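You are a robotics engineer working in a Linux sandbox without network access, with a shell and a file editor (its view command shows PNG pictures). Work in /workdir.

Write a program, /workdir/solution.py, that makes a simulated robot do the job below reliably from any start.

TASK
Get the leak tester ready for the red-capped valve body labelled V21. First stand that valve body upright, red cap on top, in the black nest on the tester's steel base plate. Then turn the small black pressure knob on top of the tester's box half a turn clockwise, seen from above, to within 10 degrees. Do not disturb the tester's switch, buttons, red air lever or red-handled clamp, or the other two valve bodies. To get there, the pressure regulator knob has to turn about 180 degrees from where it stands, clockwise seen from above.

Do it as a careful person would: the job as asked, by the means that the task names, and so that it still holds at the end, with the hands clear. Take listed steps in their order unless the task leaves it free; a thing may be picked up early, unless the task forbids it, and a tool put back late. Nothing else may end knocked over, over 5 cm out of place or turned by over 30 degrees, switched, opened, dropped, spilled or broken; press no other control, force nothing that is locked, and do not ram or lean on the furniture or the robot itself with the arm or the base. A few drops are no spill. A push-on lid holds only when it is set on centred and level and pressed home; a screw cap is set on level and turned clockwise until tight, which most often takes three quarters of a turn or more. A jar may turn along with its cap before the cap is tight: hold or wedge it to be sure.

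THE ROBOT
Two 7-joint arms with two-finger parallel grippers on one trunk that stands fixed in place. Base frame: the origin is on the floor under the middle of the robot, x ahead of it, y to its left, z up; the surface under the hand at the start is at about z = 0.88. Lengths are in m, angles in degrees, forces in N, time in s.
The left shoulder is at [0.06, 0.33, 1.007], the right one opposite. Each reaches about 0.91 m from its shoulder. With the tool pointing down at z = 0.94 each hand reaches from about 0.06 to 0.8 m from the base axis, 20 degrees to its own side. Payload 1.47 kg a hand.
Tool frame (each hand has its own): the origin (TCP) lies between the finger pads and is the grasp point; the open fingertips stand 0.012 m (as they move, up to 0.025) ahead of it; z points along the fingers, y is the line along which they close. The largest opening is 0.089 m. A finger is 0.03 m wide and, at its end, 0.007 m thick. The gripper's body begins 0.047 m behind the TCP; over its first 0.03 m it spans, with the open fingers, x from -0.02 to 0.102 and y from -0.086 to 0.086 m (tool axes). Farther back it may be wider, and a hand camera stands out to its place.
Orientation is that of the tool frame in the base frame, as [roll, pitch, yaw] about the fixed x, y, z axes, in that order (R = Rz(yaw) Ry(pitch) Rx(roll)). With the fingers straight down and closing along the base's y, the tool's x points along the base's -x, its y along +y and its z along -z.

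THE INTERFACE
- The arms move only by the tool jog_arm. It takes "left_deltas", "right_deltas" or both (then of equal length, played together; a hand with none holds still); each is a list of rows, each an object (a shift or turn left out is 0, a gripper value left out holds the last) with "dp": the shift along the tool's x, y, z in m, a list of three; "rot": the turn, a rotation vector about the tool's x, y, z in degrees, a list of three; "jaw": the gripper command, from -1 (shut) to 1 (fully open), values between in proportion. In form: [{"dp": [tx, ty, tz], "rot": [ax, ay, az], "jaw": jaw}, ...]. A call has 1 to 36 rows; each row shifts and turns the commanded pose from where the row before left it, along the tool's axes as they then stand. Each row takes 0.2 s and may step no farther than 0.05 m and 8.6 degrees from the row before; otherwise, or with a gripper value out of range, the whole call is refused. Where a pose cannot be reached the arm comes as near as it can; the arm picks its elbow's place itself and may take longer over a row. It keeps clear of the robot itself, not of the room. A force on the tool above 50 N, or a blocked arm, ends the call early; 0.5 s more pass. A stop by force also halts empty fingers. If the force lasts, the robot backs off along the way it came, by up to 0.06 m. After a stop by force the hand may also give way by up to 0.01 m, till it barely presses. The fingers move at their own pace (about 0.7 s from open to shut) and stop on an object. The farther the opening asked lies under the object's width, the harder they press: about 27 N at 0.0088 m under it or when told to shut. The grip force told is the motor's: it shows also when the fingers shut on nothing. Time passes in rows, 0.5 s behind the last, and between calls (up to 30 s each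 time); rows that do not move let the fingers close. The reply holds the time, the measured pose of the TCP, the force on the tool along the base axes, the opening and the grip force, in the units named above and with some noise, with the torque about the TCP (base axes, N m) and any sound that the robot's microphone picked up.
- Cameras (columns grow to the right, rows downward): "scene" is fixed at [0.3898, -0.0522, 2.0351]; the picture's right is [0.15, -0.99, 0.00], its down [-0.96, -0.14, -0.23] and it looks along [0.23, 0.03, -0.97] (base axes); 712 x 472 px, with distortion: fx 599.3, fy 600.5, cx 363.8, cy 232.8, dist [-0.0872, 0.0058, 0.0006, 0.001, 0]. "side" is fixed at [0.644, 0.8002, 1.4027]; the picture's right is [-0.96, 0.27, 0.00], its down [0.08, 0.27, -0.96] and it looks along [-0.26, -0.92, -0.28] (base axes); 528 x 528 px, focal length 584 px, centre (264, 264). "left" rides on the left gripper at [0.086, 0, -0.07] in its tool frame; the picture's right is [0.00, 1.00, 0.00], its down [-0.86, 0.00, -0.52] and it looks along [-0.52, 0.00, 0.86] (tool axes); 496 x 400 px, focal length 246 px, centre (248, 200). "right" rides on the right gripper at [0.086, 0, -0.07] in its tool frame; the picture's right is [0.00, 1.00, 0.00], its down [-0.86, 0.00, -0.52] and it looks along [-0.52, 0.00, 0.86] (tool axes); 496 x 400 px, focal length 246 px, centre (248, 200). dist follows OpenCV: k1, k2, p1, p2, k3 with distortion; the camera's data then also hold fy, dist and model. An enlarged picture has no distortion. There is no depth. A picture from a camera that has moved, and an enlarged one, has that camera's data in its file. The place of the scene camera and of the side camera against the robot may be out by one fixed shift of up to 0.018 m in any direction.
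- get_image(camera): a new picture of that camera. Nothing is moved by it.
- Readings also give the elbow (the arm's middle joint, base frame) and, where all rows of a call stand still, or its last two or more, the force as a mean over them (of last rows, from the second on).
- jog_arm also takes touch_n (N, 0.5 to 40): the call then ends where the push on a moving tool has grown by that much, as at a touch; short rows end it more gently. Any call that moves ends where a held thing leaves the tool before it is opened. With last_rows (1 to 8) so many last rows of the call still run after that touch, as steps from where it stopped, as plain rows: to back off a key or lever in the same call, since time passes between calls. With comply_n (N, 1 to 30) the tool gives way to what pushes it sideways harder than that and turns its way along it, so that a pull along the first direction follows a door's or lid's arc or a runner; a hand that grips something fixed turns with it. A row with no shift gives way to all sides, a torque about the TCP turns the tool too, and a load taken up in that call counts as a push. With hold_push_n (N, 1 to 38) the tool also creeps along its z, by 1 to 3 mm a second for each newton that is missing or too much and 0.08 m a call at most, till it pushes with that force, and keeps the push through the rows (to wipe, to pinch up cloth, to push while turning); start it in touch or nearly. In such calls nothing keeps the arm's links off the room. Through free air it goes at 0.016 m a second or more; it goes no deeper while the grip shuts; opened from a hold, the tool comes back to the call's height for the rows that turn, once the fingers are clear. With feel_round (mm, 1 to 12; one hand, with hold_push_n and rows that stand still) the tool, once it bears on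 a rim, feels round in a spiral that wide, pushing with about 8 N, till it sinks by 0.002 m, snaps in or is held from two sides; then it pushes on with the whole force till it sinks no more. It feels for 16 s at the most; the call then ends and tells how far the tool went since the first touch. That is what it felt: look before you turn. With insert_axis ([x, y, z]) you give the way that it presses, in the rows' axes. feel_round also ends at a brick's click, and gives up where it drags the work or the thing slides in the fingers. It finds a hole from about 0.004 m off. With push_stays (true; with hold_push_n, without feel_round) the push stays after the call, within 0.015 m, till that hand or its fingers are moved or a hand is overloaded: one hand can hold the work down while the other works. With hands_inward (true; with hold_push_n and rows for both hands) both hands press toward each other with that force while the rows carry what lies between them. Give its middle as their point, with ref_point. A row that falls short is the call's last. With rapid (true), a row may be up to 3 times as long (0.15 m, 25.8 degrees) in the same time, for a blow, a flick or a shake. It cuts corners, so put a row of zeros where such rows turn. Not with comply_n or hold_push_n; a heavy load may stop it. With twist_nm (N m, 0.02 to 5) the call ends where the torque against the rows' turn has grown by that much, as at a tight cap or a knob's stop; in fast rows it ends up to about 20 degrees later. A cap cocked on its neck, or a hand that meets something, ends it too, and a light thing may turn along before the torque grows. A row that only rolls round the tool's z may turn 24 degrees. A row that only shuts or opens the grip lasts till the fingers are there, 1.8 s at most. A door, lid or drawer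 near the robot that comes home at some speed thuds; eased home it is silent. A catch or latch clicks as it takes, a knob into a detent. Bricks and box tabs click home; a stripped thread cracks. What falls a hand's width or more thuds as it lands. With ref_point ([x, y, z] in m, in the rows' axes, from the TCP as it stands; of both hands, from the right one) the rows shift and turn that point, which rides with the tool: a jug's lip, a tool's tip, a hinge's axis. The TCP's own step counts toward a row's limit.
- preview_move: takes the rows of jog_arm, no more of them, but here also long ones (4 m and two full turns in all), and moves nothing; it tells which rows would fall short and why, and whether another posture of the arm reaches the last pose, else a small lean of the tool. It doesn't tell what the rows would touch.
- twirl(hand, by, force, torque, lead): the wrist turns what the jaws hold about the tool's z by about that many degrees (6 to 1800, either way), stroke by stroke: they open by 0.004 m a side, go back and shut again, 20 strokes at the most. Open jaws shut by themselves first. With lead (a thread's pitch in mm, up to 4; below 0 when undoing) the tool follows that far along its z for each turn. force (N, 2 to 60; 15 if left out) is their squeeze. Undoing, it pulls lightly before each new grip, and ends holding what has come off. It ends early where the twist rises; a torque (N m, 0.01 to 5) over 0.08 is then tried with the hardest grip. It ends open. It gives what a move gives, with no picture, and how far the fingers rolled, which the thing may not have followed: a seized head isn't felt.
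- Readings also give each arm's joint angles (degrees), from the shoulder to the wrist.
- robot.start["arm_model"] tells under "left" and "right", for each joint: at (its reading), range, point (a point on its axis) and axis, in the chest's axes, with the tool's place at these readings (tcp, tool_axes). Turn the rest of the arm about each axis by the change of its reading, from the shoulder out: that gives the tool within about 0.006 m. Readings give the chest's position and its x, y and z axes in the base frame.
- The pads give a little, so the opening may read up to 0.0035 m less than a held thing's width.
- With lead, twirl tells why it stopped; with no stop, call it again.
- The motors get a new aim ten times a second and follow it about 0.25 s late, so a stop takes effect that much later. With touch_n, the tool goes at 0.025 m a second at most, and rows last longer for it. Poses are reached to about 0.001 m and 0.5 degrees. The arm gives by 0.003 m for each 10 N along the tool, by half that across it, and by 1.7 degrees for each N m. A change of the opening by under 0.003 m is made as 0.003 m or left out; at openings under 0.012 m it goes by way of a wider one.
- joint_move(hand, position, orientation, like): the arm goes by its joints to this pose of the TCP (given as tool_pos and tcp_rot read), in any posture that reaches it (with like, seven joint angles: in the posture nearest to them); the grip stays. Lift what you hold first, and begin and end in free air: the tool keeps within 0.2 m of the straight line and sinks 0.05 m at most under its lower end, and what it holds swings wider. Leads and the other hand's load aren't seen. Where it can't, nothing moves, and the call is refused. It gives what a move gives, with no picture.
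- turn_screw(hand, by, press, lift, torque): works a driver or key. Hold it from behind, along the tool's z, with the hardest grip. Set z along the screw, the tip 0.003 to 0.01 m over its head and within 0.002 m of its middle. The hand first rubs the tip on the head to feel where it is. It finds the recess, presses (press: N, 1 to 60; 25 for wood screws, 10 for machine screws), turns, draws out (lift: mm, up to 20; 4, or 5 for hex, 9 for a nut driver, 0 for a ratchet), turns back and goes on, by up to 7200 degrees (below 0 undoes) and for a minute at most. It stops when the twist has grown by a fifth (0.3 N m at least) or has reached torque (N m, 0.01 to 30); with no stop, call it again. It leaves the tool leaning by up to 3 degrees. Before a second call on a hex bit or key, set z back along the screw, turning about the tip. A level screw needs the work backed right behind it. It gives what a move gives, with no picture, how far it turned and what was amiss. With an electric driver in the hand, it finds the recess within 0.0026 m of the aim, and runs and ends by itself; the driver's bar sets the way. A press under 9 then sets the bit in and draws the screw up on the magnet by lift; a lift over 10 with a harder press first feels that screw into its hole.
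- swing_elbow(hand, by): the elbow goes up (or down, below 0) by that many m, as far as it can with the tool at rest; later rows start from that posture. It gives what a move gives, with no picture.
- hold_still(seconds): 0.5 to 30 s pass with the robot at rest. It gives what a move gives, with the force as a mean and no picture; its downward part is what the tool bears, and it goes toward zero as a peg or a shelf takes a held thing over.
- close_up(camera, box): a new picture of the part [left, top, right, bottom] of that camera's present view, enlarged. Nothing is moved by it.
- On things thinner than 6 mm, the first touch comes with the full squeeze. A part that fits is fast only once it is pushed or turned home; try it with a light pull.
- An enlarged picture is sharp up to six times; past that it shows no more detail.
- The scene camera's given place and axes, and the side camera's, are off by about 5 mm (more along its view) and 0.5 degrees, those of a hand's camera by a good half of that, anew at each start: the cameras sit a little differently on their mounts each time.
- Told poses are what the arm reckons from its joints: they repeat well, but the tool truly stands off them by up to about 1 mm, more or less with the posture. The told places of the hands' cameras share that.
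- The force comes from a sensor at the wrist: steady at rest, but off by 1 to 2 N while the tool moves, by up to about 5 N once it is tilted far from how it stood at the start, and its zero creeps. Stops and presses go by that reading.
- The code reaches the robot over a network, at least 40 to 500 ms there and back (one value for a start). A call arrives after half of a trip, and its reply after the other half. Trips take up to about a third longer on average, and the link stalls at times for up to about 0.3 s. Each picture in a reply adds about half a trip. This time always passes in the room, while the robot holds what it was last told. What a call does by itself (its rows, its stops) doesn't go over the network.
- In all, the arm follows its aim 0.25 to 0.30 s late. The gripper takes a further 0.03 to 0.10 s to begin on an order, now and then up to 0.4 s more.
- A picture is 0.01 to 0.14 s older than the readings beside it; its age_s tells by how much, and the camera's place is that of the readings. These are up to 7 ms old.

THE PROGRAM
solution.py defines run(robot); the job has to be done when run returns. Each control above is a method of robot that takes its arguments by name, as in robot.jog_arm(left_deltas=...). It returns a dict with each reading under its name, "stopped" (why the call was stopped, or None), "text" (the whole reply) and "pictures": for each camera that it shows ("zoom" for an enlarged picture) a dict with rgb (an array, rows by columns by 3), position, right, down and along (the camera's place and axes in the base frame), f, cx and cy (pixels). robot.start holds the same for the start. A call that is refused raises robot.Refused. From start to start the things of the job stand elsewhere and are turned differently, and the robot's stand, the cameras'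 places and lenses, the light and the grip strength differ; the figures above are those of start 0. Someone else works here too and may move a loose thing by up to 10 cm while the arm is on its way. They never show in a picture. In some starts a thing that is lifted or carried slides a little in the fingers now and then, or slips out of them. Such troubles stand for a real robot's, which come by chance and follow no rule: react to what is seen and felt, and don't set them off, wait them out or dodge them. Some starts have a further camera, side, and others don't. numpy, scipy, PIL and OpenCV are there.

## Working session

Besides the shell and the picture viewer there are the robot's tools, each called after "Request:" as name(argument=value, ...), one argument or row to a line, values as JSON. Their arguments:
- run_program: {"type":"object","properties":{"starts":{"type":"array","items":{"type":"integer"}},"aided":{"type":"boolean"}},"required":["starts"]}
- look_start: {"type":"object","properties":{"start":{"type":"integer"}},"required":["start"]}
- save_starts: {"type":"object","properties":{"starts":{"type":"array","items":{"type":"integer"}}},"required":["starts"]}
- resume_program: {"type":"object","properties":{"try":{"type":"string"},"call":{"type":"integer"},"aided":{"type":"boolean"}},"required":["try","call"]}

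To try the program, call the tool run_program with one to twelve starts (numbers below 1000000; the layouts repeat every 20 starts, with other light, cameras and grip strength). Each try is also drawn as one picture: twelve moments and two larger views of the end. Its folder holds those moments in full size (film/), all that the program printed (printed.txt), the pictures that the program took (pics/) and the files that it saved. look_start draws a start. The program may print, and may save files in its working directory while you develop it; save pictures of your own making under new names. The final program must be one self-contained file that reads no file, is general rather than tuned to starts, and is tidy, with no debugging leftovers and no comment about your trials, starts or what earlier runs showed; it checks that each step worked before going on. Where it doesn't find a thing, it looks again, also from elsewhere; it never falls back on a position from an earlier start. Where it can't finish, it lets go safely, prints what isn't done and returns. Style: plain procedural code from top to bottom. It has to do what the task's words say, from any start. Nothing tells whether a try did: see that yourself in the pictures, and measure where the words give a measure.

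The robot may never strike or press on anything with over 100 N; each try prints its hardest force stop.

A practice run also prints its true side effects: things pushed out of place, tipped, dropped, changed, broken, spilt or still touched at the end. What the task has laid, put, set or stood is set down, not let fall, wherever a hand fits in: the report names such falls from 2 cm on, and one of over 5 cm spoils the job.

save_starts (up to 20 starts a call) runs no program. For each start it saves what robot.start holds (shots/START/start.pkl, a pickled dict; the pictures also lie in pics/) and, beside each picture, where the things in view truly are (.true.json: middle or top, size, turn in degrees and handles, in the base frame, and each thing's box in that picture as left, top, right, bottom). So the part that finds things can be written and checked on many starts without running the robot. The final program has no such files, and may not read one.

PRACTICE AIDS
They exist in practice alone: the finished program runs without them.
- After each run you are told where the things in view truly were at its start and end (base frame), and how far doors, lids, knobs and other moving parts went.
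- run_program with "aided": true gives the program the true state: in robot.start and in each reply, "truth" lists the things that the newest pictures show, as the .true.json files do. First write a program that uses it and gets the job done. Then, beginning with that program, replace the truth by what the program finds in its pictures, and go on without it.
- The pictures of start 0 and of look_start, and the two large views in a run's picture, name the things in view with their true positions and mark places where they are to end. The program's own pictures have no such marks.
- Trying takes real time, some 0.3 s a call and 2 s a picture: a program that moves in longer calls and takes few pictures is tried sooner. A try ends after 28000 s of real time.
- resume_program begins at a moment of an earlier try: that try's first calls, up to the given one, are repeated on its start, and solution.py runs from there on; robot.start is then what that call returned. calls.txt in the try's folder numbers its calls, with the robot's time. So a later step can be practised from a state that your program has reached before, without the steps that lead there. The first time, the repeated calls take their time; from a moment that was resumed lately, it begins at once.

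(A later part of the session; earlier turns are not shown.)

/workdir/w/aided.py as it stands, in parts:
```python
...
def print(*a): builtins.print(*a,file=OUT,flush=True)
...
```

View /workdir/w/regrips.png

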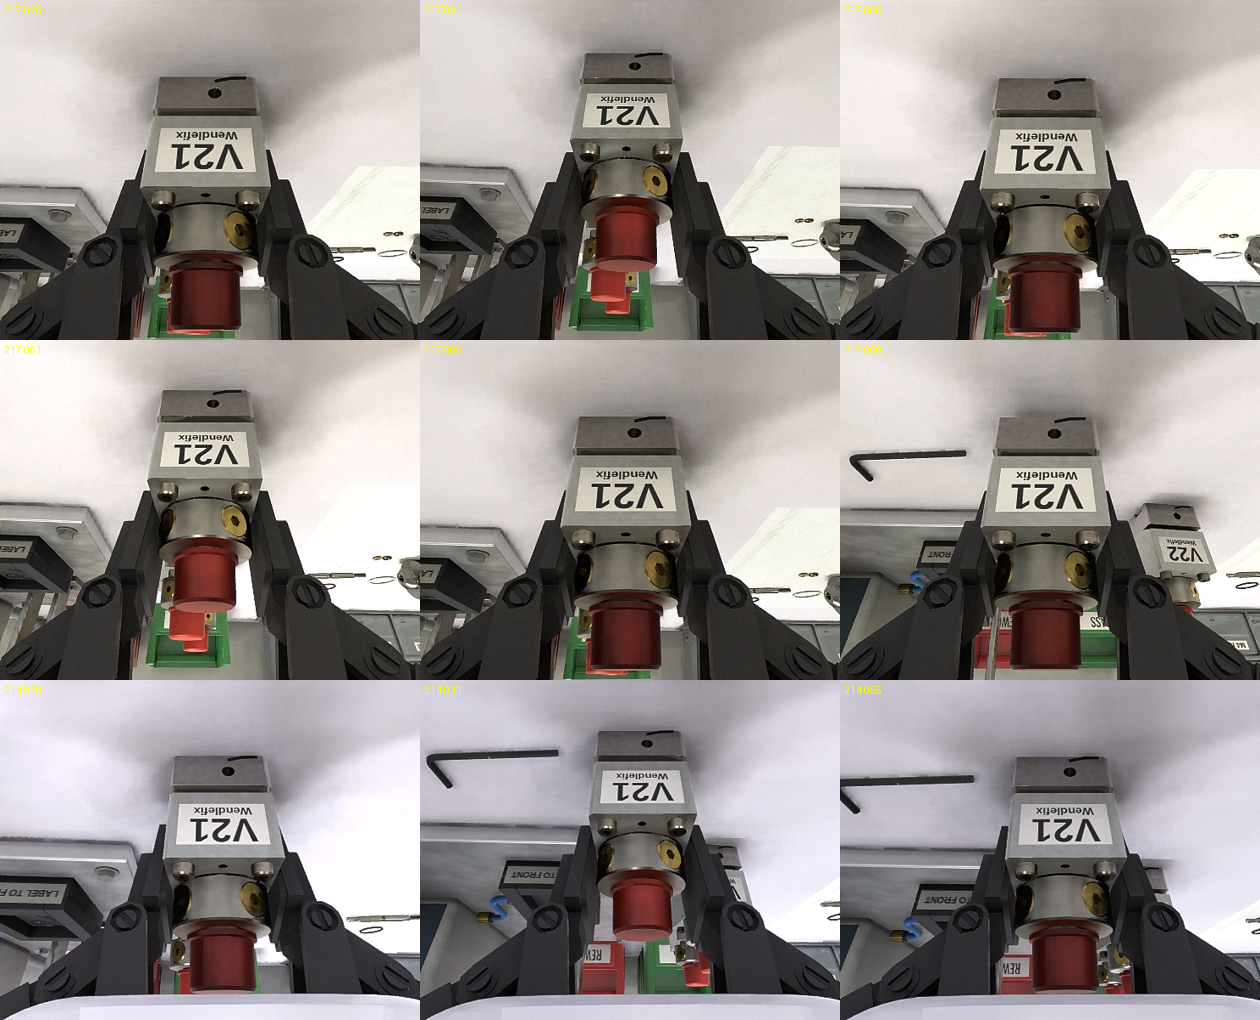

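Request:
run_program(
  starts=[301,305,306,308,311,315,318,319,420,544,673,797],
  aided=false,
)

```text
start 301: the program ran to its end; ended at 155 s after 101 calls; force stops 0; side effects: none; picture: runs/020_start301/film.png
truly, at the start (base frame, m): dispensing valve body middle [0.379, 0.145, 0.916], turned -86.0 degrees; leak tester nest top [0.619, -0.005, 0.904], turned -90.0 degrees; pressure regulator knob middle [0.698, -0.152, 1.094], turned to 0.0 degrees (shut 0.0, open 270.0); dispensing valve body middle [0.474, 0.14, 0.916], turned -97.0 degrees; dispensing valve body middle [0.569, 0.15, 0.916], turned -87.0 degrees; dust cap middle [0.38, 0.145, 0.948], turned -86.0 degrees; dust cap middle [0.475, 0.14, 0.948], turned -97.0 degrees
truly, at the end (base frame, m): dispensing valve body middle [0.62, -0.005, 0.94], turned -90.0 degrees; leak tester nest top [0.619, -0.005, 0.904], turned -90.0 degrees; pressure regulator knob middle [0.698, -0.152, 1.094], turned to 178.5 degrees (shut 0.0, open 270.0); dispensing valve body middle [0.474, 0.14, 0.916], turned -97.0 degrees; dispensing valve body middle [0.569, 0.15, 0.916], turned -87.0 degrees; dust cap middle [0.475, 0.14, 0.948], turned -97.0 degrees; dust cap middle [0.57, 0.15, 0.948], turned -87.0 degrees; press ram middle [0.63, -0.455, 1.043], slid to 0.0 (shut 0.0, open 0.026); press lever middle [0.688, -0.51, 1.164], turned to -0.0 degrees (shut 0.0, open 105.0); dust cap middle [0.62, -0.005, 0.973], turned -90.0 degrees; bronze bush middle [0.495, -0.38, 0.912], slid to 0.0 (shut 0.0, open 0.01); clamp pad middle [0.676, -0.005, 1.075], slid to -0.0 (shut 0.0, open 0.003); hex key middle [0.495, -0.02, 0.881], turned -85.0 degrees; cross screwdriver middle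 [0.505, -0.22, 0.895], turned 86.0 degrees; vent button middle [0.645, -0.279, 0.932], slid to -0.0 (shut 0.0, open 0.003); stem guide block middle [0.495, -0.38, 0.895], turned -82.0 degrees
truly, parts that move: pressure regulator knob turns from 0 (shut) to 270 (open) degrees: 0 at the start, 0 to 178.6 on the way, 178.5 at the end; clamp pad slides from 0 (shut) to 3 (open) mm: -0 at the start, -0 to -0 on the way, -0 at the end; clamp bar turns from -3 (shut) to 90 (open) degrees: 82 at the start, 82 to 82 on the way, 82 at the end; toggle clamp turns from 0 (shut) to 95 (open) degrees: 95 at the start, 95 to 95 on the way, 95 at the end; tester power switch turns from -25 (shut) to 25 (open) degrees: -25 at the start, -25 to -25 on the way, -25 at the end; test button slides from 0 (shut) to 3 (open) mm: -0 at the start, -0 to -0 on the way, -0 at the end; vent button slides from 0 (shut) to 3 (open) mm: -0 at the start, -0 to -0 on the way, -0 at the end; press ram slides from 0 (shut) to 26 (open) mm: 0 at the start, 0 to 0 on the way, 0 at the end
Done: V21 stands in the nest, and the knob is turned 179 degrees clockwise.

start 305: the program ran to its end; ended at 182 s after 104 calls; force stops 0; side effects: none; picture: runs/020_start305/film.png
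truly, at the start (base frame, m): dispensing valve body middle [0.341, 0.095, 0.916], turned -86.0 degrees; leak tester nest top [0.619, -0.055, 0.904], turned -90.0 degrees; pressure regulator knob middle [0.698, -0.202, 1.094], turned to 0.0 degrees (shut 0.0, open 270.0); dispensing valve body middle [0.436, 0.09, 0.916], turned -97.0 degrees; dispensing valve body middle [0.531, 0.1, 0.916], turned -87.0 degrees; dust cap middle [0.342, 0.095, 0.948], turned -86.0 degrees; dust cap middle [0.437, 0.09, 0.948], turned -97.0 degrees; dust cap middle [0.532, 0.1, 0.948], turned -87.0 degrees
truly, at the end (base frame, m): dispensing valve body middle [0.62, -0.056, 0.94], turned -90.0 degrees; leak tester nest top [0.619, -0.055, 0.904], turned -90.0 degrees; pressure regulator knob middle [0.698, -0.202, 1.094], turned to 181.4 degrees (shut 0.0, open 270.0); dispensing valve body middle [0.436, 0.09, 0.916], turned -97.0 degrees; dispensing valve body middle [0.531, 0.1, 0.916], turned -87.0 degrees; dust cap middle [0.437, 0.09, 0.948], turned -97.0 degrees; dust cap middle [0.532, 0.1, 0.948], turned -87.0 degrees; dust cap middle [0.62, -0.056, 0.973], turned -90.0 degrees; clamp pad middle [0.676, -0.055, 1.075], slid to -0.0 (shut 0.0, open 0.003); hex key middle [0.495, -0.07, 0.881], turned -85.0 degrees; press ram middle [0.63, -0.505, 1.043], slid to 0.0 (shut 0.0, open 0.026); cross screwdriver middle [0.505, -0.27, 0.895], turned 86.0 degrees; test button middle [0.645, -0.265, 0.932], slid to -0.0 (shut 0.0, open 0.003); bronze bush middle [0.495, -0.43, 0.912], slid to 0.0 (shut 0.0, open 0.01); vent button middle [0.645, -0.329, 0.932], slid to -0.0 (shut 0.0, open 0.003); tester power switch middle [0.638, -0.188, 0.928], turned to -25.0 degrees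 (shut -25.0, open 25.0)
truly, parts that move: pressure regulator knob turns from 0 (shut) to 270 (open) degrees: 0 at the start, 0 to 181.4 on the way, 181.4 at the end; clamp pad slides from 0 (shut) to 3 (open) mm: -0 at the start, -0 to -0 on the way, -0 at the end; clamp bar turns from -3 (shut) to 90 (open) degrees: 82 at the start, 82 to 82 on the way, 82 at the end; toggle clamp turns from 0 (shut) to 95 (open) degrees: 95 at the start, 95 to 95 on the way, 95 at the end; tester power switch turns from -25 (shut) to 25 (open) degrees: -25 at the start, -25 to -25 on the way, -25 at the end; test button slides from 0 (shut) to 3 (open) mm: -0 at the start, -0 to -0 on the way, -0 at the end; vent button slides from 0 (shut) to 3 (open) mm: -0 at the start, -0 to -0 on the way, -0 at the end; press ram slides from 0 (shut) to 26 (open) mm: 0 at the start, 0 to 0 on the way, 0 at the end
Done: V21 stands in the nest, and the knob is turned 181 degrees clockwise.

start 306: the program ran to its end; ended at 135 s after 95 calls; force stops 0; side effects: none; picture: runs/020_start306/film.png
truly, at the start (base frame, m): dispensing valve body middle [0.578, 0.145, 0.916], turned -86.0 degrees; leak tester nest top [0.619, -0.005, 0.904], turned -90.0 degrees; pressure regulator knob middle [0.698, -0.152, 1.094], turned to 0.0 degrees (shut 0.0, open 270.0); dispensing valve body middle [0.673, 0.14, 0.916], turned -97.0 degrees; dispensing valve body middle [0.768, 0.15, 0.916], turned -87.0 degrees
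truly, at the end (base frame, m): dispensing valve body middle [0.62, -0.005, 0.94], turned -90.0 degrees; leak tester nest top [0.619, -0.005, 0.904], turned -90.0 degrees; pressure regulator knob middle [0.698, -0.152, 1.094], turned to 178.4 degrees (shut 0.0, open 270.0); dispensing valve body middle [0.673, 0.14, 0.916], turned -97.0 degrees; dispensing valve body middle [0.768, 0.15, 0.916], turned -87.0 degrees; press ram middle [0.63, -0.455, 1.043], slid to 0.0 (shut 0.0, open 0.026); press lever middle [0.688, -0.51, 1.164], turned to -0.0 degrees (shut 0.0, open 105.0); dust cap middle [0.621, -0.005, 0.973], turned -90.0 degrees; bronze bush middle [0.495, -0.38, 0.912], slid to 0.0 (shut 0.0, open 0.01); clamp pad middle [0.676, -0.005, 1.075], slid to -0.0 (shut 0.0, open 0.003); hex key middle [0.495, -0.02, 0.881], turned -85.0 degrees; cross screwdriver middle [0.505, -0.22, 0.895], turned 86.0 degrees; vent button middle [0.645, -0.279, 0.932], slid to -0.0 (shut 0.0, open 0.003); stem guide block middle [0.495, -0.38, 0.895], turned -82.0 degrees; test button middle [0.645, -0.215, 0.932], slid to -0.0 (shut 0.0, open 0.003); clamp bar middle [0.694, -0.005, 1.038], turned to 82.0 degrees (shut -3.0, open 90.0)
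truly, parts that move: pressure regulator knob turns from 0 (shut) to 270 (open) degrees: 0 at the start, 0 to 178.5 on the way, 178.4 at the end; clamp pad slides from 0 (shut) to 3 (open) mm: -0 at the start, -0 to -0 on the way, -0 at the end; clamp bar turns from -3 (shut) to 90 (open) degrees: 82 at the start, 82 to 82 on the way, 82 at the end; toggle clamp turns from 0 (shut) to 95 (open) degrees: 95 at the start, 95 to 95 on the way, 95 at the end; tester power switch turns from -25 (shut) to 25 (open) degrees: -25 at the start, -25 to -25 on the way, -25 at the end; test button slides from 0 (shut) to 3 (open) mm: -0 at the start, -0 to -0 on the way, -0 at the end; vent button slides from 0 (shut) to 3 (open) mm: -0 at the start, -0 to -0 on the way, -0 at the end; press ram slides from 0 (shut) to 26 (open) mm: 0 at the start, 0 to 0 on the way, 0 at the end
Done: V21 stands in the nest, and the knob is turned 179 degrees clockwise.

start 308: the program ran to its end; ended at 168 s after 98 calls; force stops 0; side effects: none; picture: runs/020_start308/film.png
truly, at the start (base frame, m): dispensing valve body middle [0.441, 0.145, 0.916], turned -86.0 degrees; leak tester nest top [0.619, -0.005, 0.904], turned -90.0 degrees; pressure regulator knob middle [0.698, -0.152, 1.094], turned to 0.0 degrees (shut 0.0, open 270.0); dispensing valve body middle [0.536, 0.14, 0.916], turned -97.0 degrees; dispensing valve body middle [0.631, 0.15, 0.916], turned -87.0 degrees; dust cap middle [0.442, 0.145, 0.948], turned -86.0 degrees; dust cap middle [0.537, 0.14, 0.948], turned -97.0 degrees
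truly, at the end (base frame, m): dispensing valve body middle [0.619, -0.005, 0.94], turned -90.0 degrees; leak tester nest top [0.619, -0.005, 0.904], turned -90.0 degrees; pressure regulator knob middle [0.698, -0.152, 1.094], turned to 177.9 degrees (shut 0.0, open 270.0); dispensing valve body middle [0.536, 0.14, 0.916], turned -97.0 degrees; dispensing valve body middle [0.631, 0.15, 0.916], turned -87.0 degrees; dust cap middle [0.537, 0.14, 0.948], turned -97.0 degrees; press ram middle [0.63, -0.455, 1.043], slid to 0.0 (shut 0.0, open 0.026); press lever middle [0.688, -0.51, 1.164], turned to -0.0 degrees (shut 0.0, open 105.0); dust cap middle [0.62, -0.005, 0.973], turned -90.0 degrees; dust cap middle [0.632, 0.15, 0.948], turned -87.0 degrees; clamp pad middle [0.676, -0.005, 1.075], slid to -0.0 (shut 0.0, open 0.003); bronze bush middle [0.495, -0.38, 0.912], slid to 0.0 (shut 0.0, open 0.01); hex key middle [0.495, -0.02, 0.881], turned -85.0 degrees; cross screwdriver middle [0.505, -0.22, 0.895], turned 86.0 degrees; vent button middle [0.645, -0.279, 0.932], slid to -0.0 (shut 0.0, open 0.003); stem guide block middle [0.495, -0.38, 0.895], turned -82.0 degrees
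truly, parts that move: pressure regulator knob turns from 0 (shut) to 270 (open) degrees: 0 at the start, 0 to 177.9 on the way, 177.9 at the end; clamp pad slides from 0 (shut) to 3 (open) mm: -0 at the start, -0 to -0 on the way, -0 at the end; clamp bar turns from -3 (shut) to 90 (open) degrees: 82 at the start, 82 to 82 on the way, 82 at the end; toggle clamp turns from 0 (shut) to 95 (open) degrees: 95 at the start, 95 to 95 on the way, 95 at the end; tester power switch turns from -25 (shut) to 25 (open) degrees: -25 at the start, -25 to -25 on the way, -25 at the end; test button slides from 0 (shut) to 3 (open) mm: -0 at the start, -0 to -0 on the way, -0 at the end; vent button slides from 0 (shut) to 3 (open) mm: -0 at the start, -0 to -0 on the way, -0 at the end; press ram slides from 0 (shut) to 26 (open) mm: 0 at the start, 0 to 0 on the way, 0 at the end
Done: V21 stands in the nest, and the knob is turned 178 degrees clockwise.

start 311: the program ran to its end; ended at 145 s after 101 calls; force stops 0; side effects: none; picture: runs/020_start311/film.png
truly, at the start (base frame, m): dispensing valve body middle [0.381, 0.145, 0.916], turned -86.0 degrees; leak tester nest top [0.619, -0.005, 0.904], turned -90.0 degrees; pressure regulator knob middle [0.698, -0.152, 1.094], turned to 0.0 degrees (shut 0.0, open 270.0); dispensing valve body middle [0.476, 0.14, 0.916], turned -97.0 degrees; dispensing valve body middle [0.571, 0.15, 0.916], turned -87.0 degrees; dust cap middle [0.382, 0.145, 0.948], turned -86.0 degrees; dust cap middle [0.477, 0.14, 0.948], turned -97.0 degrees
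truly, at the end (base frame, m): dispensing valve body middle [0.62, -0.005, 0.94], turned -90.0 degrees; leak tester nest top [0.619, -0.005, 0.904], turned -90.0 degrees; pressure regulator knob middle [0.698, -0.152, 1.094], turned to 178.6 degrees (shut 0.0, open 270.0); dispensing valve body middle [0.476, 0.14, 0.916], turned -97.0 degrees; dispensing valve body middle [0.571, 0.15, 0.916], turned -87.0 degrees; dust cap middle [0.477, 0.14, 0.948], turned -97.0 degrees; dust cap middle [0.572, 0.15, 0.948], turned -87.0 degrees; press ram middle [0.63, -0.455, 1.043], slid to 0.0 (shut 0.0, open 0.026); press lever middle [0.688, -0.51, 1.164], turned to -0.0 degrees (shut 0.0, open 105.0); dust cap middle [0.621, -0.005, 0.973], turned -90.0 degrees; clamp pad middle [0.676, -0.005, 1.075], slid to -0.0 (shut 0.0, open 0.003); bronze bush middle [0.495, -0.38, 0.912], slid to 0.0 (shut 0.0, open 0.01); hex key middle [0.495, -0.02, 0.881], turned -85.0 degrees; cross screwdriver middle [0.505, -0.22, 0.895], turned 86.0 degrees; vent button middle [0.645, -0.279, 0.932], slid to -0.0 (shut 0.0, open 0.003); stem guide block middle [0.495, -0.38, 0.895], turned -82.0 degrees
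truly, parts that move: pressure regulator knob turns from 0 (shut) to 270 (open) degrees: 0 at the start, 0 to 178.6 on the way, 178.6 at the end; clamp pad slides from 0 (shut) to 3 (open) mm: -0 at the start, -0 to -0 on the way, -0 at the end; clamp bar turns from -3 (shut) to 90 (open) degrees: 82 at the start, 82 to 82 on the way, 82 at the end; toggle clamp turns from 0 (shut) to 95 (open) degrees: 95 at the start, 95 to 95 on the way, 95 at the end; tester power switch turns from -25 (shut) to 25 (open) degrees: -25 at the start, -25 to -25 on the way, -25 at the end; test button slides from 0 (shut) to 3 (open) mm: -0 at the start, -0 to -0 on the way, -0 at the end; vent button slides from 0 (shut) to 3 (open) mm: -0 at the start, -0 to -0 on the way, -0 at the end; press ram slides from 0 (shut) to 26 (open) mm: 0 at the start, 0 to 0 on the way, 0 at the end
Done: V21 stands in the nest, and the knob is turned 180 degrees clockwise.

start 315: the program ran to its end; ended at 178 s after 101 calls; force stops 0; side effects: none; picture: runs/020_start315/film.png
truly, at the start (base frame, m): dispensing valve body middle [0.36, 0.145, 0.916], turned -86.0 degrees; leak tester nest top [0.619, -0.005, 0.904], turned -90.0 degrees; pressure regulator knob middle [0.698, -0.152, 1.094], turned to 0.0 degrees (shut 0.0, open 270.0); dispensing valve body middle [0.455, 0.14, 0.916], turned -97.0 degrees; dispensing valve body middle [0.55, 0.15, 0.916], turned -87.0 degrees; dust cap middle [0.361, 0.145, 0.948], turned -86.0 degrees; dust cap middle [0.456, 0.14, 0.948], turned -97.0 degrees
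truly, at the end (base frame, m): dispensing valve body middle [0.619, -0.006, 0.94], turned -90.0 degrees; leak tester nest top [0.619, -0.005, 0.904], turned -90.0 degrees; pressure regulator knob middle [0.698, -0.152, 1.094], turned to 178.7 degrees (shut 0.0, open 270.0); dispensing valve body middle [0.455, 0.14, 0.916], turned -97.0 degrees; dispensing valve body middle [0.55, 0.15, 0.916], turned -87.0 degrees; dust cap middle [0.456, 0.14, 0.948], turned -97.0 degrees; dust cap middle [0.551, 0.15, 0.948], turned -87.0 degrees; press ram middle [0.63, -0.455, 1.043], slid to 0.0 (shut 0.0, open 0.026); press lever middle [0.688, -0.51, 1.164], turned to -0.0 degrees (shut 0.0, open 105.0); dust cap middle [0.62, -0.006, 0.973], turned -90.0 degrees; bronze bush middle [0.495, -0.38, 0.912], slid to 0.0 (shut 0.0, open 0.01); clamp pad middle [0.676, -0.005, 1.075], slid to -0.0 (shut 0.0, open 0.003); hex key middle [0.495, -0.02, 0.881], turned -85.0 degrees; cross screwdriver middle [0.505, -0.22, 0.895], turned 86.0 degrees; vent button middle [0.645, -0.279, 0.932], slid to -0.0 (shut 0.0, open 0.003); stem guide block middle [0.495, -0.38, 0.895], turned -82.0 degrees
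truly, parts that move: pressure regulator knob turns from 0 (shut) to 270 (open) degrees: 0 at the start, 0 to 178.7 on the way, 178.7 at the end; clamp pad slides from 0 (shut) to 3 (open) mm: -0 at the start, -0 to -0 on the way, -0 at the end; clamp bar turns from -3 (shut) to 90 (open) degrees: 82 at the start, 82 to 82 on the way, 82 at the end; toggle clamp turns from 0 (shut) to 95 (open) degrees: 95 at the start, 95 to 95 on the way, 95 at the end; tester power switch turns from -25 (shut) to 25 (open) degrees: -25 at the start, -25 to -25 on the way, -25 at the end; test button slides from 0 (shut) to 3 (open) mm: -0 at the start, -0 to -0 on the way, -0 at the end; vent button slides from 0 (shut) to 3 (open) mm: -0 at the start, -0 to -0 on the way, -0 at the end; press ram slides from 0 (shut) to 26 (open) mm: 0 at the start, 0 to 0 on the way, 0 at the end
Done: V21 stands in the nest, and the knob is turned 179 degrees clockwise.

start 318: the program ran to its end; ended at 209 s after 154 calls; force stops 0; side effects: none; picture: runs/020_start318/film.png
truly, at the start (base frame, m): dispensing valve body middle [0.481, 0.195, 0.916], turned -86.0 degrees; leak tester nest top [0.669, 0.045, 0.904], turned -90.0 degrees; pressure regulator knob middle [0.748, -0.102, 1.094], turned to 0.0 degrees (shut 0.0, open 270.0); dispensing valve body middle [0.576, 0.19, 0.916], turned -97.0 degrees; dispensing valve body middle [0.671, 0.2, 0.916], turned -87.0 degrees; dust cap middle [0.482, 0.195, 0.948], turned -86.0 degrees
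truly, at the end (base frame, m): dispensing valve body middle [0.67, 0.045, 0.94], turned -90.0 degrees; leak tester nest top [0.669, 0.045, 0.904], turned -90.0 degrees; pressure regulator knob middle [0.748, -0.102, 1.094], turned to 179.6 degrees (shut 0.0, open 270.0); dispensing valve body middle [0.576, 0.19, 0.916], turned -97.0 degrees; dispensing valve body middle [0.671, 0.2, 0.916], turned -87.0 degrees; dust cap middle [0.577, 0.19, 0.948], turned -97.0 degrees; press ram middle [0.68, -0.405, 1.043], slid to 0.0 (shut 0.0, open 0.026); bronze bush middle [0.545, -0.33, 0.912], slid to 0.0 (shut 0.0, open 0.01); press lever middle [0.738, -0.46, 1.164], turned to -0.0 degrees (shut 0.0, open 105.0); stem guide block middle [0.545, -0.33, 0.895], turned -82.0 degrees; bronze bush middle [0.54, -0.415, 0.912], slid to 0.0 (shut 0.0, open 0.01); hex key middle [0.545, 0.03, 0.881], turned -85.0 degrees; cross screwdriver middle [0.555, -0.17, 0.895], turned 86.0 degrees; blue rag middle [0.379, -0.193, 0.881], its own corners [[0.241, -0.076, 0.881], [0.257, -0.314, 0.881], [0.5, -0.302, 0.881], [0.485, -0.065, 0.882]], 100% lying open; ink pad middle [0.435, -0.395, 0.886], turned -88.0 degrees; dust cap middle [0.672, 0.2, 0.948], turned -87.0 degrees
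truly, parts that move: pressure regulator knob turns from 0 (shut) to 270 (open) degrees: 0 at the start, 0 to 179.6 on the way, 179.6 at the end; clamp pad slides from 0 (shut) to 3 (open) mm: -0 at the start, -0 to -0 on the way, -0 at the end; clamp bar turns from -3 (shut) to 90 (open) degrees: 82 at the start, 82 to 82 on the way, 82 at the end; tester power switch turns from -25 (shut) to 25 (open) degrees: -25 at the start, -25 to -25 on the way, -25 at the end; toggle clamp turns from 0 (shut) to 95 (open) degrees: 95 at the start, 95 to 95 on the way, 95 at the end; test button slides from 0 (shut) to 3 (open) mm: -0 at the start, -0 to -0 on the way, -0 at the end; vent button slides from 0 (shut) to 3 (open) mm: -0 at the start, -0 to -0 on the way, -0 at the end; press ram slides from 0 (shut) to 26 (open) mm: 0 at the start, 0 to 0 on the way, 0 at the end
Done: V21 stands in the nest, and the knob is turned 180 degrees clockwise.

start 319: the program ran to its end; ended at 150 s after 95 calls; force stops 0; side effects: none; picture: runs/020_start319/film.png
truly, at the start (base frame, m): dispensing valve body middle [0.549, 0.195, 0.916], turned -86.0 degrees; leak tester nest top [0.619, 0.045, 0.904], turned -90.0 degrees; pressure regulator knob middle [0.698, -0.102, 1.094], turned to 0.0 degrees (shut 0.0, open 270.0); dispensing valve body middle [0.644, 0.19, 0.916], turned -97.0 degrees; dispensing valve body middle [0.739, 0.2, 0.916], turned -87.0 degrees
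truly, at the end (base frame, m): dispensing valve body middle [0.62, 0.045, 0.94], turned -90.0 degrees; leak tester nest top [0.619, 0.045, 0.904], turned -90.0 degrees; pressure regulator knob middle [0.698, -0.102, 1.094], turned to 179.1 degrees (shut 0.0, open 270.0); dispensing valve body middle [0.644, 0.19, 0.916], turned -97.0 degrees; dispensing valve body middle [0.739, 0.2, 0.916], turned -87.0 degrees; press ram middle [0.63, -0.405, 1.043], slid to 0.0 (shut 0.0, open 0.026); press lever middle [0.688, -0.46, 1.164], turned to -0.0 degrees (shut 0.0, open 105.0); bronze bush middle [0.495, -0.33, 0.912], slid to 0.0 (shut 0.0, open 0.01); dust cap middle [0.621, 0.045, 0.973], turned -90.0 degrees; clamp pad middle [0.676, 0.045, 1.075], slid to -0.0 (shut 0.0, open 0.003); hex key middle [0.495, 0.03, 0.881], turned -85.0 degrees; stem guide block middle [0.495, -0.33, 0.895], turned -82.0 degrees; dust cap middle [0.645, 0.19, 0.948], turned -97.0 degrees; bronze bush middle [0.49, -0.415, 0.912], slid to 0.0 (shut 0.0, open 0.01); cross screwdriver middle [0.505, -0.17, 0.895], turned 86.0 degrees; vent button middle [0.645, -0.229, 0.932], slid to -0.0 (shut 0.0, open 0.003)
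truly, parts that move: pressure regulator knob turns from 0 (shut) to 270 (open) degrees: 0 at the start, 0 to 179.1 on the way, 179.1 at the end; clamp pad slides from 0 (shut) to 3 (open) mm: -0 at the start, -0 to -0 on the way, -0 at the end; clamp bar turns from -3 (shut) to 90 (open) degrees: 82 at the start, 82 to 82 on the way, 82 at the end; toggle clamp turns from 0 (shut) to 95 (open) degrees: 95 at the start, 95 to 95 on the way, 95 at the end; tester power switch turns from -25 (shut) to 25 (open) degrees: -25 at the start, -25 to -25 on the way, -25 at the end; test button slides from 0 (shut) to 3 (open) mm: -0 at the start, -0 to -0 on the way, -0 at the end; vent button slides from 0 (shut) to 3 (open) mm: -0 at the start, -0 to -0 on the way, -0 at the end; press ram slides from 0 (shut) to 26 (open) mm: 0 at the start, 0 to 0 on the way, 0 at the end
Done: V21 stands in the nest, and the knob is turned 180 degrees clockwise.

start 420: the program ran to its end; ended at 228 s after 125 calls; force stops 0; side effects: none; picture: runs/020_start420/film.png
truly, at the start (base frame, m): dispensing valve body middle [0.397, 0.145, 0.916], turned -86.0 degrees; leak tester nest top [0.619, -0.005, 0.904], turned -90.0 degrees; pressure regulator knob middle [0.698, -0.152, 1.094], turned to 0.0 degrees (shut 0.0, open 270.0); dispensing valve body middle [0.492, 0.14, 0.916], turned -97.0 degrees; dispensing valve body middle [0.587, 0.15, 0.916], turned -87.0 degrees; dust cap middle [0.398, 0.145, 0.948], turned -86.0 degrees; dust cap middle [0.493, 0.14, 0.948], turned -97.0 degrees
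truly, at the end (base frame, m): dispensing valve body middle [0.619, -0.006, 0.94], turned -90.0 degrees; leak tester nest top [0.619, -0.005, 0.904], turned -90.0 degrees; pressure regulator knob middle [0.698, -0.152, 1.094], turned to 178.9 degrees (shut 0.0, open 270.0); dispensing valve body middle [0.492, 0.14, 0.916], turned -97.0 degrees; dispensing valve body middle [0.587, 0.15, 0.916], turned -87.0 degrees; dust cap middle [0.493, 0.14, 0.948], turned -97.0 degrees; dust cap middle [0.588, 0.15, 0.948], turned -87.0 degrees; press ram middle [0.63, -0.455, 1.043], slid to 0.0 (shut 0.0, open 0.026); press lever middle [0.688, -0.51, 1.164], turned to -0.0 degrees (shut 0.0, open 105.0); dust cap middle [0.62, -0.006, 0.973], turned -90.0 degrees; clamp pad middle [0.676, -0.005, 1.075], slid to -0.0 (shut 0.0, open 0.003); bronze bush middle [0.495, -0.38, 0.912], slid to 0.0 (shut 0.0, open 0.01); hex key middle [0.495, -0.02, 0.881], turned -85.0 degrees; cross screwdriver middle [0.505, -0.22, 0.895], turned 86.0 degrees; vent button middle [0.645, -0.279, 0.932], slid to -0.0 (shut 0.0, open 0.003); stem guide block middle [0.495, -0.38, 0.895], turned -82.0 degrees
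truly, parts that move: pressure regulator knob turns from 0 (shut) to 270 (open) degrees: 0 at the start, 0 to 178.9 on the way, 178.9 at the end; clamp pad slides from 0 (shut) to 3 (open) mm: -0 at the start, -0 to -0 on the way, -0 at the end; clamp bar turns from -3 (shut) to 90 (open) degrees: 82 at the start, 82 to 82 on the way, 82 at the end; toggle clamp turns from 0 (shut) to 95 (open) degrees: 95 at the start, 95 to 95 on the way, 95 at the end; tester power switch turns from -25 (shut) to 25 (open) degrees: -25 at the start, -25 to -25 on the way, -25 at the end; test button slides from 0 (shut) to 3 (open) mm: -0 at the start, -0 to -0 on the way, -0 at the end; vent button slides from 0 (shut) to 3 (open) mm: -0 at the start, -0 to -0 on the way, -0 at the end; press ram slides from 0 (shut) to 26 (open) mm: 0 at the start, 0 to 0 on the way, 0 at the end
Done: V21 stands in the nest, and the knob is turned 179 degrees clockwise.

start 544: the program ran to its end; ended at 140 s after 95 calls; force stops 0; side effects: none; picture: runs/020_start544/film.png
truly, at the start (base frame, m): dispensing valve body middle [0.554, 0.044, 0.916], turned -86.0 degrees; leak tester nest top [0.669, -0.055, 0.904], turned -90.0 degrees; pressure regulator knob middle [0.748, -0.202, 1.094], turned to 0.0 degrees (shut 0.0, open 270.0); dispensing valve body middle [0.649, 0.039, 0.916], turned -97.0 degrees; dispensing valve body middle [0.744, 0.049, 0.916], turned -87.0 degrees
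truly, at the end (base frame, m): dispensing valve body middle [0.669, -0.056, 0.94], turned -89.0 degrees; leak tester nest top [0.669, -0.055, 0.904], turned -90.0 degrees; pressure regulator knob middle [0.748, -0.202, 1.094], turned to 181.5 degrees (shut 0.0, open 270.0); dispensing valve body middle [0.649, 0.039, 0.916], turned -97.0 degrees; dispensing valve body middle [0.744, 0.049, 0.916], turned -87.0 degrees; dust cap middle [0.65, 0.039, 0.948], turned -97.0 degrees; cross screwdriver middle [0.555, -0.27, 0.895], turned 86.0 degrees; blue rag middle [0.379, -0.293, 0.881], its own corners [[0.241, -0.176, 0.881], [0.257, -0.414, 0.881], [0.5, -0.402, 0.881], [0.485, -0.165, 0.882]], 100% lying open; hex key middle [0.545, -0.07, 0.881], turned -85.0 degrees; bronze bush middle [0.545, -0.43, 0.912], slid to 0.0 (shut 0.0, open 0.01); press ram middle [0.68, -0.505, 1.043], slid to 0.0 (shut 0.0, open 0.026); clamp pad middle [0.726, -0.055, 1.075], slid to -0.0 (shut 0.0, open 0.003); dust cap middle [0.67, -0.056, 0.973], turned -89.0 degrees; stem guide block middle [0.545, -0.43, 0.895], turned -82.0 degrees; test button middle [0.695, -0.265, 0.932], slid to -0.0 (shut 0.0, open 0.003); vent button middle [0.695, -0.329, 0.932], slid to -0.0 (shut 0.0, open 0.003)
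truly, parts that move: pressure regulator knob turns from 0 (shut) to 270 (open) degrees: 0 at the start, 0 to 181.5 on the way, 181.5 at the end; clamp pad slides from 0 (shut) to 3 (open) mm: -0 at the start, -0 to -0 on the way, -0 at the end; clamp bar turns from -3 (shut) to 90 (open) degrees: 82 at the start, 82 to 82 on the way, 82 at the end; toggle clamp turns from 0 (shut) to 95 (open) degrees: 95 at the start, 95 to 95 on the way, 95 at the end; tester power switch turns from -25 (shut) to 25 (open) degrees: -25 at the start, -25 to -25 on the way, -25 at the end; test button slides from 0 (shut) to 3 (open) mm: -0 at the start, -0 to -0 on the way, -0 at the end; vent button slides from 0 (shut) to 3 (open) mm: -0 at the start, -0 to -0 on the way, -0 at the end; bronze bush slides from 0 (shut) to 10 (open) mm: 0 at the start, 0 to 0 on the way, 0 at the end
Done: V21 stands in the nest, and the knob is turned 181 degrees clockwise.

start 673: the program ran to its end; ended at 195 s after 104 calls; force stops 0; side effects: none; picture: runs/020_start673/film.png
truly, at the start (base frame, m): dispensing valve body middle [0.325, 0.095, 0.916], turned -86.0 degrees; leak tester nest top [0.619, -0.055, 0.904], turned -90.0 degrees; pressure regulator knob middle [0.698, -0.202, 1.094], turned to 0.0 degrees (shut 0.0, open 270.0); dispensing valve body middle [0.42, 0.09, 0.916], turned -97.0 degrees; dispensing valve body middle [0.515, 0.1, 0.916], turned -87.0 degrees; dust cap middle [0.326, 0.095, 0.948], turned -86.0 degrees; dust cap middle [0.421, 0.09, 0.948], turned -97.0 degrees; dust cap middle [0.516, 0.1, 0.948], turned -87.0 degrees
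truly, at the end (base frame, m): dispensing valve body middle [0.62, -0.055, 0.94], turned -90.0 degrees; leak tester nest top [0.619, -0.055, 0.904], turned -90.0 degrees; pressure regulator knob middle [0.698, -0.202, 1.094], turned to 180.4 degrees (shut 0.0, open 270.0); dispensing valve body middle [0.42, 0.09, 0.916], turned -97.0 degrees; dispensing valve body middle [0.515, 0.1, 0.916], turned -87.0 degrees; dust cap middle [0.421, 0.09, 0.948], turned -97.0 degrees; dust cap middle [0.516, 0.1, 0.948], turned -87.0 degrees; dust cap middle [0.621, -0.055, 0.973], turned -90.0 degrees; clamp pad middle [0.676, -0.055, 1.075], slid to -0.0 (shut 0.0, open 0.003); hex key middle [0.495, -0.07, 0.881], turned -85.0 degrees; cross screwdriver middle [0.505, -0.27, 0.895], turned 86.0 degrees; press ram middle [0.63, -0.505, 1.043], slid to 0.0 (shut 0.0, open 0.026); test button middle [0.645, -0.265, 0.932], slid to -0.0 (shut 0.0, open 0.003); bronze bush middle [0.495, -0.43, 0.912], slid to 0.0 (shut 0.0, open 0.01); vent button middle [0.645, -0.329, 0.932], slid to -0.0 (shut 0.0, open 0.003); tester power switch middle [0.638, -0.188, 0.928], turned to -25.0 degrees (shut -25.0, open 25.0)
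truly, parts that move: pressure regulator knob turns from 0 (shut) to 270 (open) degrees: 0 at the start, 0 to 180.4 on the way, 180.4 at the end; clamp pad slides from 0 (shut) to 3 (open) mm: -0 at the start, -0 to -0 on the way, -0 at the end; clamp bar turns from -3 (shut) to 90 (open) degrees: 82 at the start, 82 to 82 on the way, 82 at the end; toggle clamp turns from 0 (shut) to 95 (open) degrees: 95 at the start, 95 to 95 on the way, 95 at the end; tester power switch turns from -25 (shut) to 25 (open) degrees: -25 at the start, -25 to -25 on the way, -25 at the end; test button slides from 0 (shut) to 3 (open) mm: -0 at the start, -0 to -0 on the way, -0 at the end; vent button slides from 0 (shut) to 3 (open) mm: -0 at the start, -0 to -0 on the way, -0 at the end; press ram slides from 0 (shut) to 26 (open) mm: 0 at the start, 0 to 0 on the way, 0 at the end
Done: V21 stands in the nest, and the knob is turned 180 degrees clockwise.

start 797: the program ran to its end; ended at 139 s after 98 calls; force stops 0; side effects: none; picture: runs/020_start797/film.png
truly, at the start (base frame, m): dispensing valve body middle [0.521, 0.195, 0.916], turned -86.0 degrees; leak tester nest top [0.669, 0.045, 0.904], turned -90.0 degrees; pressure regulator knob middle [0.748, -0.102, 1.094], turned to 0.0 degrees (shut 0.0, open 270.0); dispensing valve body middle [0.616, 0.19, 0.916], turned -97.0 degrees; dispensing valve body middle [0.711, 0.2, 0.916], turned -87.0 degrees; dust cap middle [0.522, 0.195, 0.948], turned -86.0 degrees
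truly, at the end (base frame, m): dispensing valve body middle [0.67, 0.044, 0.94], turned -90.0 degrees; leak tester nest top [0.669, 0.045, 0.904], turned -90.0 degrees; pressure regulator knob middle [0.748, -0.102, 1.094], turned to 178.5 degrees (shut 0.0, open 270.0); dispensing valve body middle [0.616, 0.19, 0.916], turned -97.0 degrees; dispensing valve body middle [0.711, 0.2, 0.916], turned -87.0 degrees; press ram middle [0.68, -0.405, 1.043], slid to 0.0 (shut 0.0, open 0.026); dust cap middle [0.617, 0.19, 0.948], turned -97.0 degrees; press lever middle [0.738, -0.46, 1.164], turned to -0.0 degrees (shut 0.0, open 105.0); bronze bush middle [0.545, -0.33, 0.912], slid to 0.0 (shut 0.0, open 0.01); stem guide block middle [0.545, -0.33, 0.895], turned -82.0 degrees; bronze bush middle [0.54, -0.415, 0.912], slid to 0.0 (shut 0.0, open 0.01); hex key middle [0.545, 0.03, 0.881], turned -85.0 degrees; cross screwdriver middle [0.555, -0.17, 0.895], turned 86.0 degrees; blue rag middle [0.379, -0.193, 0.881], its own corners [[0.241, -0.076, 0.881], [0.257, -0.314, 0.881], [0.5, -0.302, 0.881], [0.485, -0.065, 0.882]], 100% lying open; ink pad middle [0.435, -0.395, 0.886], turned -88.0 degrees; stem guide block middle [0.54, -0.415, 0.895], turned -96.0 degrees
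truly, parts that move: pressure regulator knob turns from 0 (shut) to 270 (open) degrees: 0 at the start, 0 to 178.6 on the way, 178.5 at the end; clamp pad slides from 0 (shut) to 3 (open) mm: -0 at the start, -0 to -0 on the way, -0 at the end; clamp bar turns from -3 (shut) to 90 (open) degrees: 82 at the start, 82 to 82 on the way, 82 at the end; toggle clamp turns from 0 (shut) to 95 (open) degrees: 95 at the start, 95 to 95 on the way, 95 at the end; tester power switch turns from -25 (shut) to 25 (open) degrees: -25 at the start, -25 to -25 on the way, -25 at the end; test button slides from 0 (shut) to 3 (open) mm: -0 at the start, -0 to -0 on the way, -0 at the end; vent button slides from 0 (shut) to 3 (open) mm: -0 at the start, -0 to -0 on the way, -0 at the end; press ram slides from 0 (shut) to 26 (open) mm: 0 at the start, 0 to 0 on the way, 0 at the end
Done: V21 stands in the nest, and the knob is turned 178 degrees clockwise.
```

```bash
cd /workdir && python3 - <<'E'
import glob,re,os
from PIL import Image, ImageDraw
for d in sorted(glob.glob('runs/019_*')+glob.glob('runs/020_*')):
    calls=[l.split()[-1] for l in open(d+'/calls.txt')]
    s=''.join({'jog_arm':'j','get_image':'g','close_up':'c','hold_still':'h','joint_move':'M'}[c] for c in calls)
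    left=s.split('M')[0]
    print(d,len(s),'pickups',len(re.findall('cgjhjcjhc',left)),left[22:], open(d+'/printed.txt').read().count('\n'))
for s in ('318','420'):
    fs=sorted(glob.glob(f'runs/020_start{s}/pics/*_zoom.png'))[4:]
    fs=fs[:24]
    W,H=300,242
    im=Image.new('RGB',(W*6,H*4))
    for i,f in enumerate(fs):
        p=Image.open(f).convert('RGB').resize((W,H))
        ImageDraw.Draw(p).text((4,4),os.path.basename(f)[:3],fill=(255,0,0))
        im.paste(p,((i%6)*W,(i//6)*H))
    im.save(f'w/long{s}.png')
E
```

```text
runs/019_start200 101 pickups 1 jjcjjcjjcjjcjjcjcjhcjhjjhjcj 1
runs/019_start202 98 pickups 1 jjcjjcjjcjjcjcjhcjhjjhjcj 1
runs/019_start203 98 pickups 1 jjcjjcjjcjjcjcjhcjhjjhjcj 1
runs/019_start204 95 pickups 1 jjcjjcjjcjcjhcjhjjhjcj 1
runs/019_start207 101 pickups 1 jjcjjcjjcjjcjjcjcjhcjhjjhjcj 1
runs/019_start209 95 pickups 1 jjcjjcjjcjcjhcjhjjhjcj 1
runs/019_start210 101 pickups 1 jjcjjcjjcjjcjjcjcjhcjhjjhjcj 1
runs/019_start212 95 pickups 1 jjcjjcjjcjcjhcjhjjhjcj 1
runs/019_start213 104 pickups 1 jjcjjcjjcjjcjjcjjcjcjhcjhjjhjcj 1
runs/019_start214 119 pickups 2 jjhcjhjjhjgjgcjcgjhjcjhcjjcjjcjjcjcjhcjhjjhjcj 1
runs/019_start216 92 pickups 1 jjcjjcjcjhcjhjjhjcj 1
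runs/019_start217 146 pickups 3 jjhcjhjjhjgjgcjcgjhjcjhcjjhcjhjjhjgjgcjcgjhjcjhcjjcjjcjjcjjcjcjhcjhjjhjcj 1
runs/020_start301 101 pickups 1 jjcjjcjjcjjcjjcjcjhcjhjjhjcj 1
runs/020_start305 104 pickups 1 jjcjjcjjcjjcjjcjjcjcjhcjhjjhjcj 1
runs/020_start306 95 pickups 1 jjcjjcjjcjcjhcjhjjhjcj 1
runs/020_start308 98 pickups 1 jjcjjcjjcjjcjcjhcjhjjhjcj 1
runs/020_start311 101 pickups 1 jjcjjcjjcjjcjjcjcjhcjhjjhjcj 1
runs/020_start315 101 pickups 1 jjcjjcjjcjjcjjcjcjhcjhjjhjcj 1
runs/020_start318 154 pickups 3 jjcjjcjjhcjjcjhjhjjhjgjgcjcgjhjcjhcjjhcjhjjhjgjgcjcgjhjcjhcjjcjjcjjcjcjhcjhjjhjcj 1
runs/020_start319 95 pickups 1 jjcjjcjjcjcjhcjhjjhjcj 1
runs/020_start420 125 pickups 2 jjhcjhjjhjgjgcjcgjhjcjhcjjcjjcjjcjjcjjcjcjhcjhjjhjcj 1
runs/020_start544 95 pickups 1 jjcjjcjjcjcjhcjhjjhjcj 1
runs/020_start673 104 pickups 1 jjcjjcjjcjjcjjcjjcjcjhcjhjjhjcj 1
runs/020_start797 98 pickups 1 jjcjjcjjcjjcjcjhcjhjjhjcj 1
```

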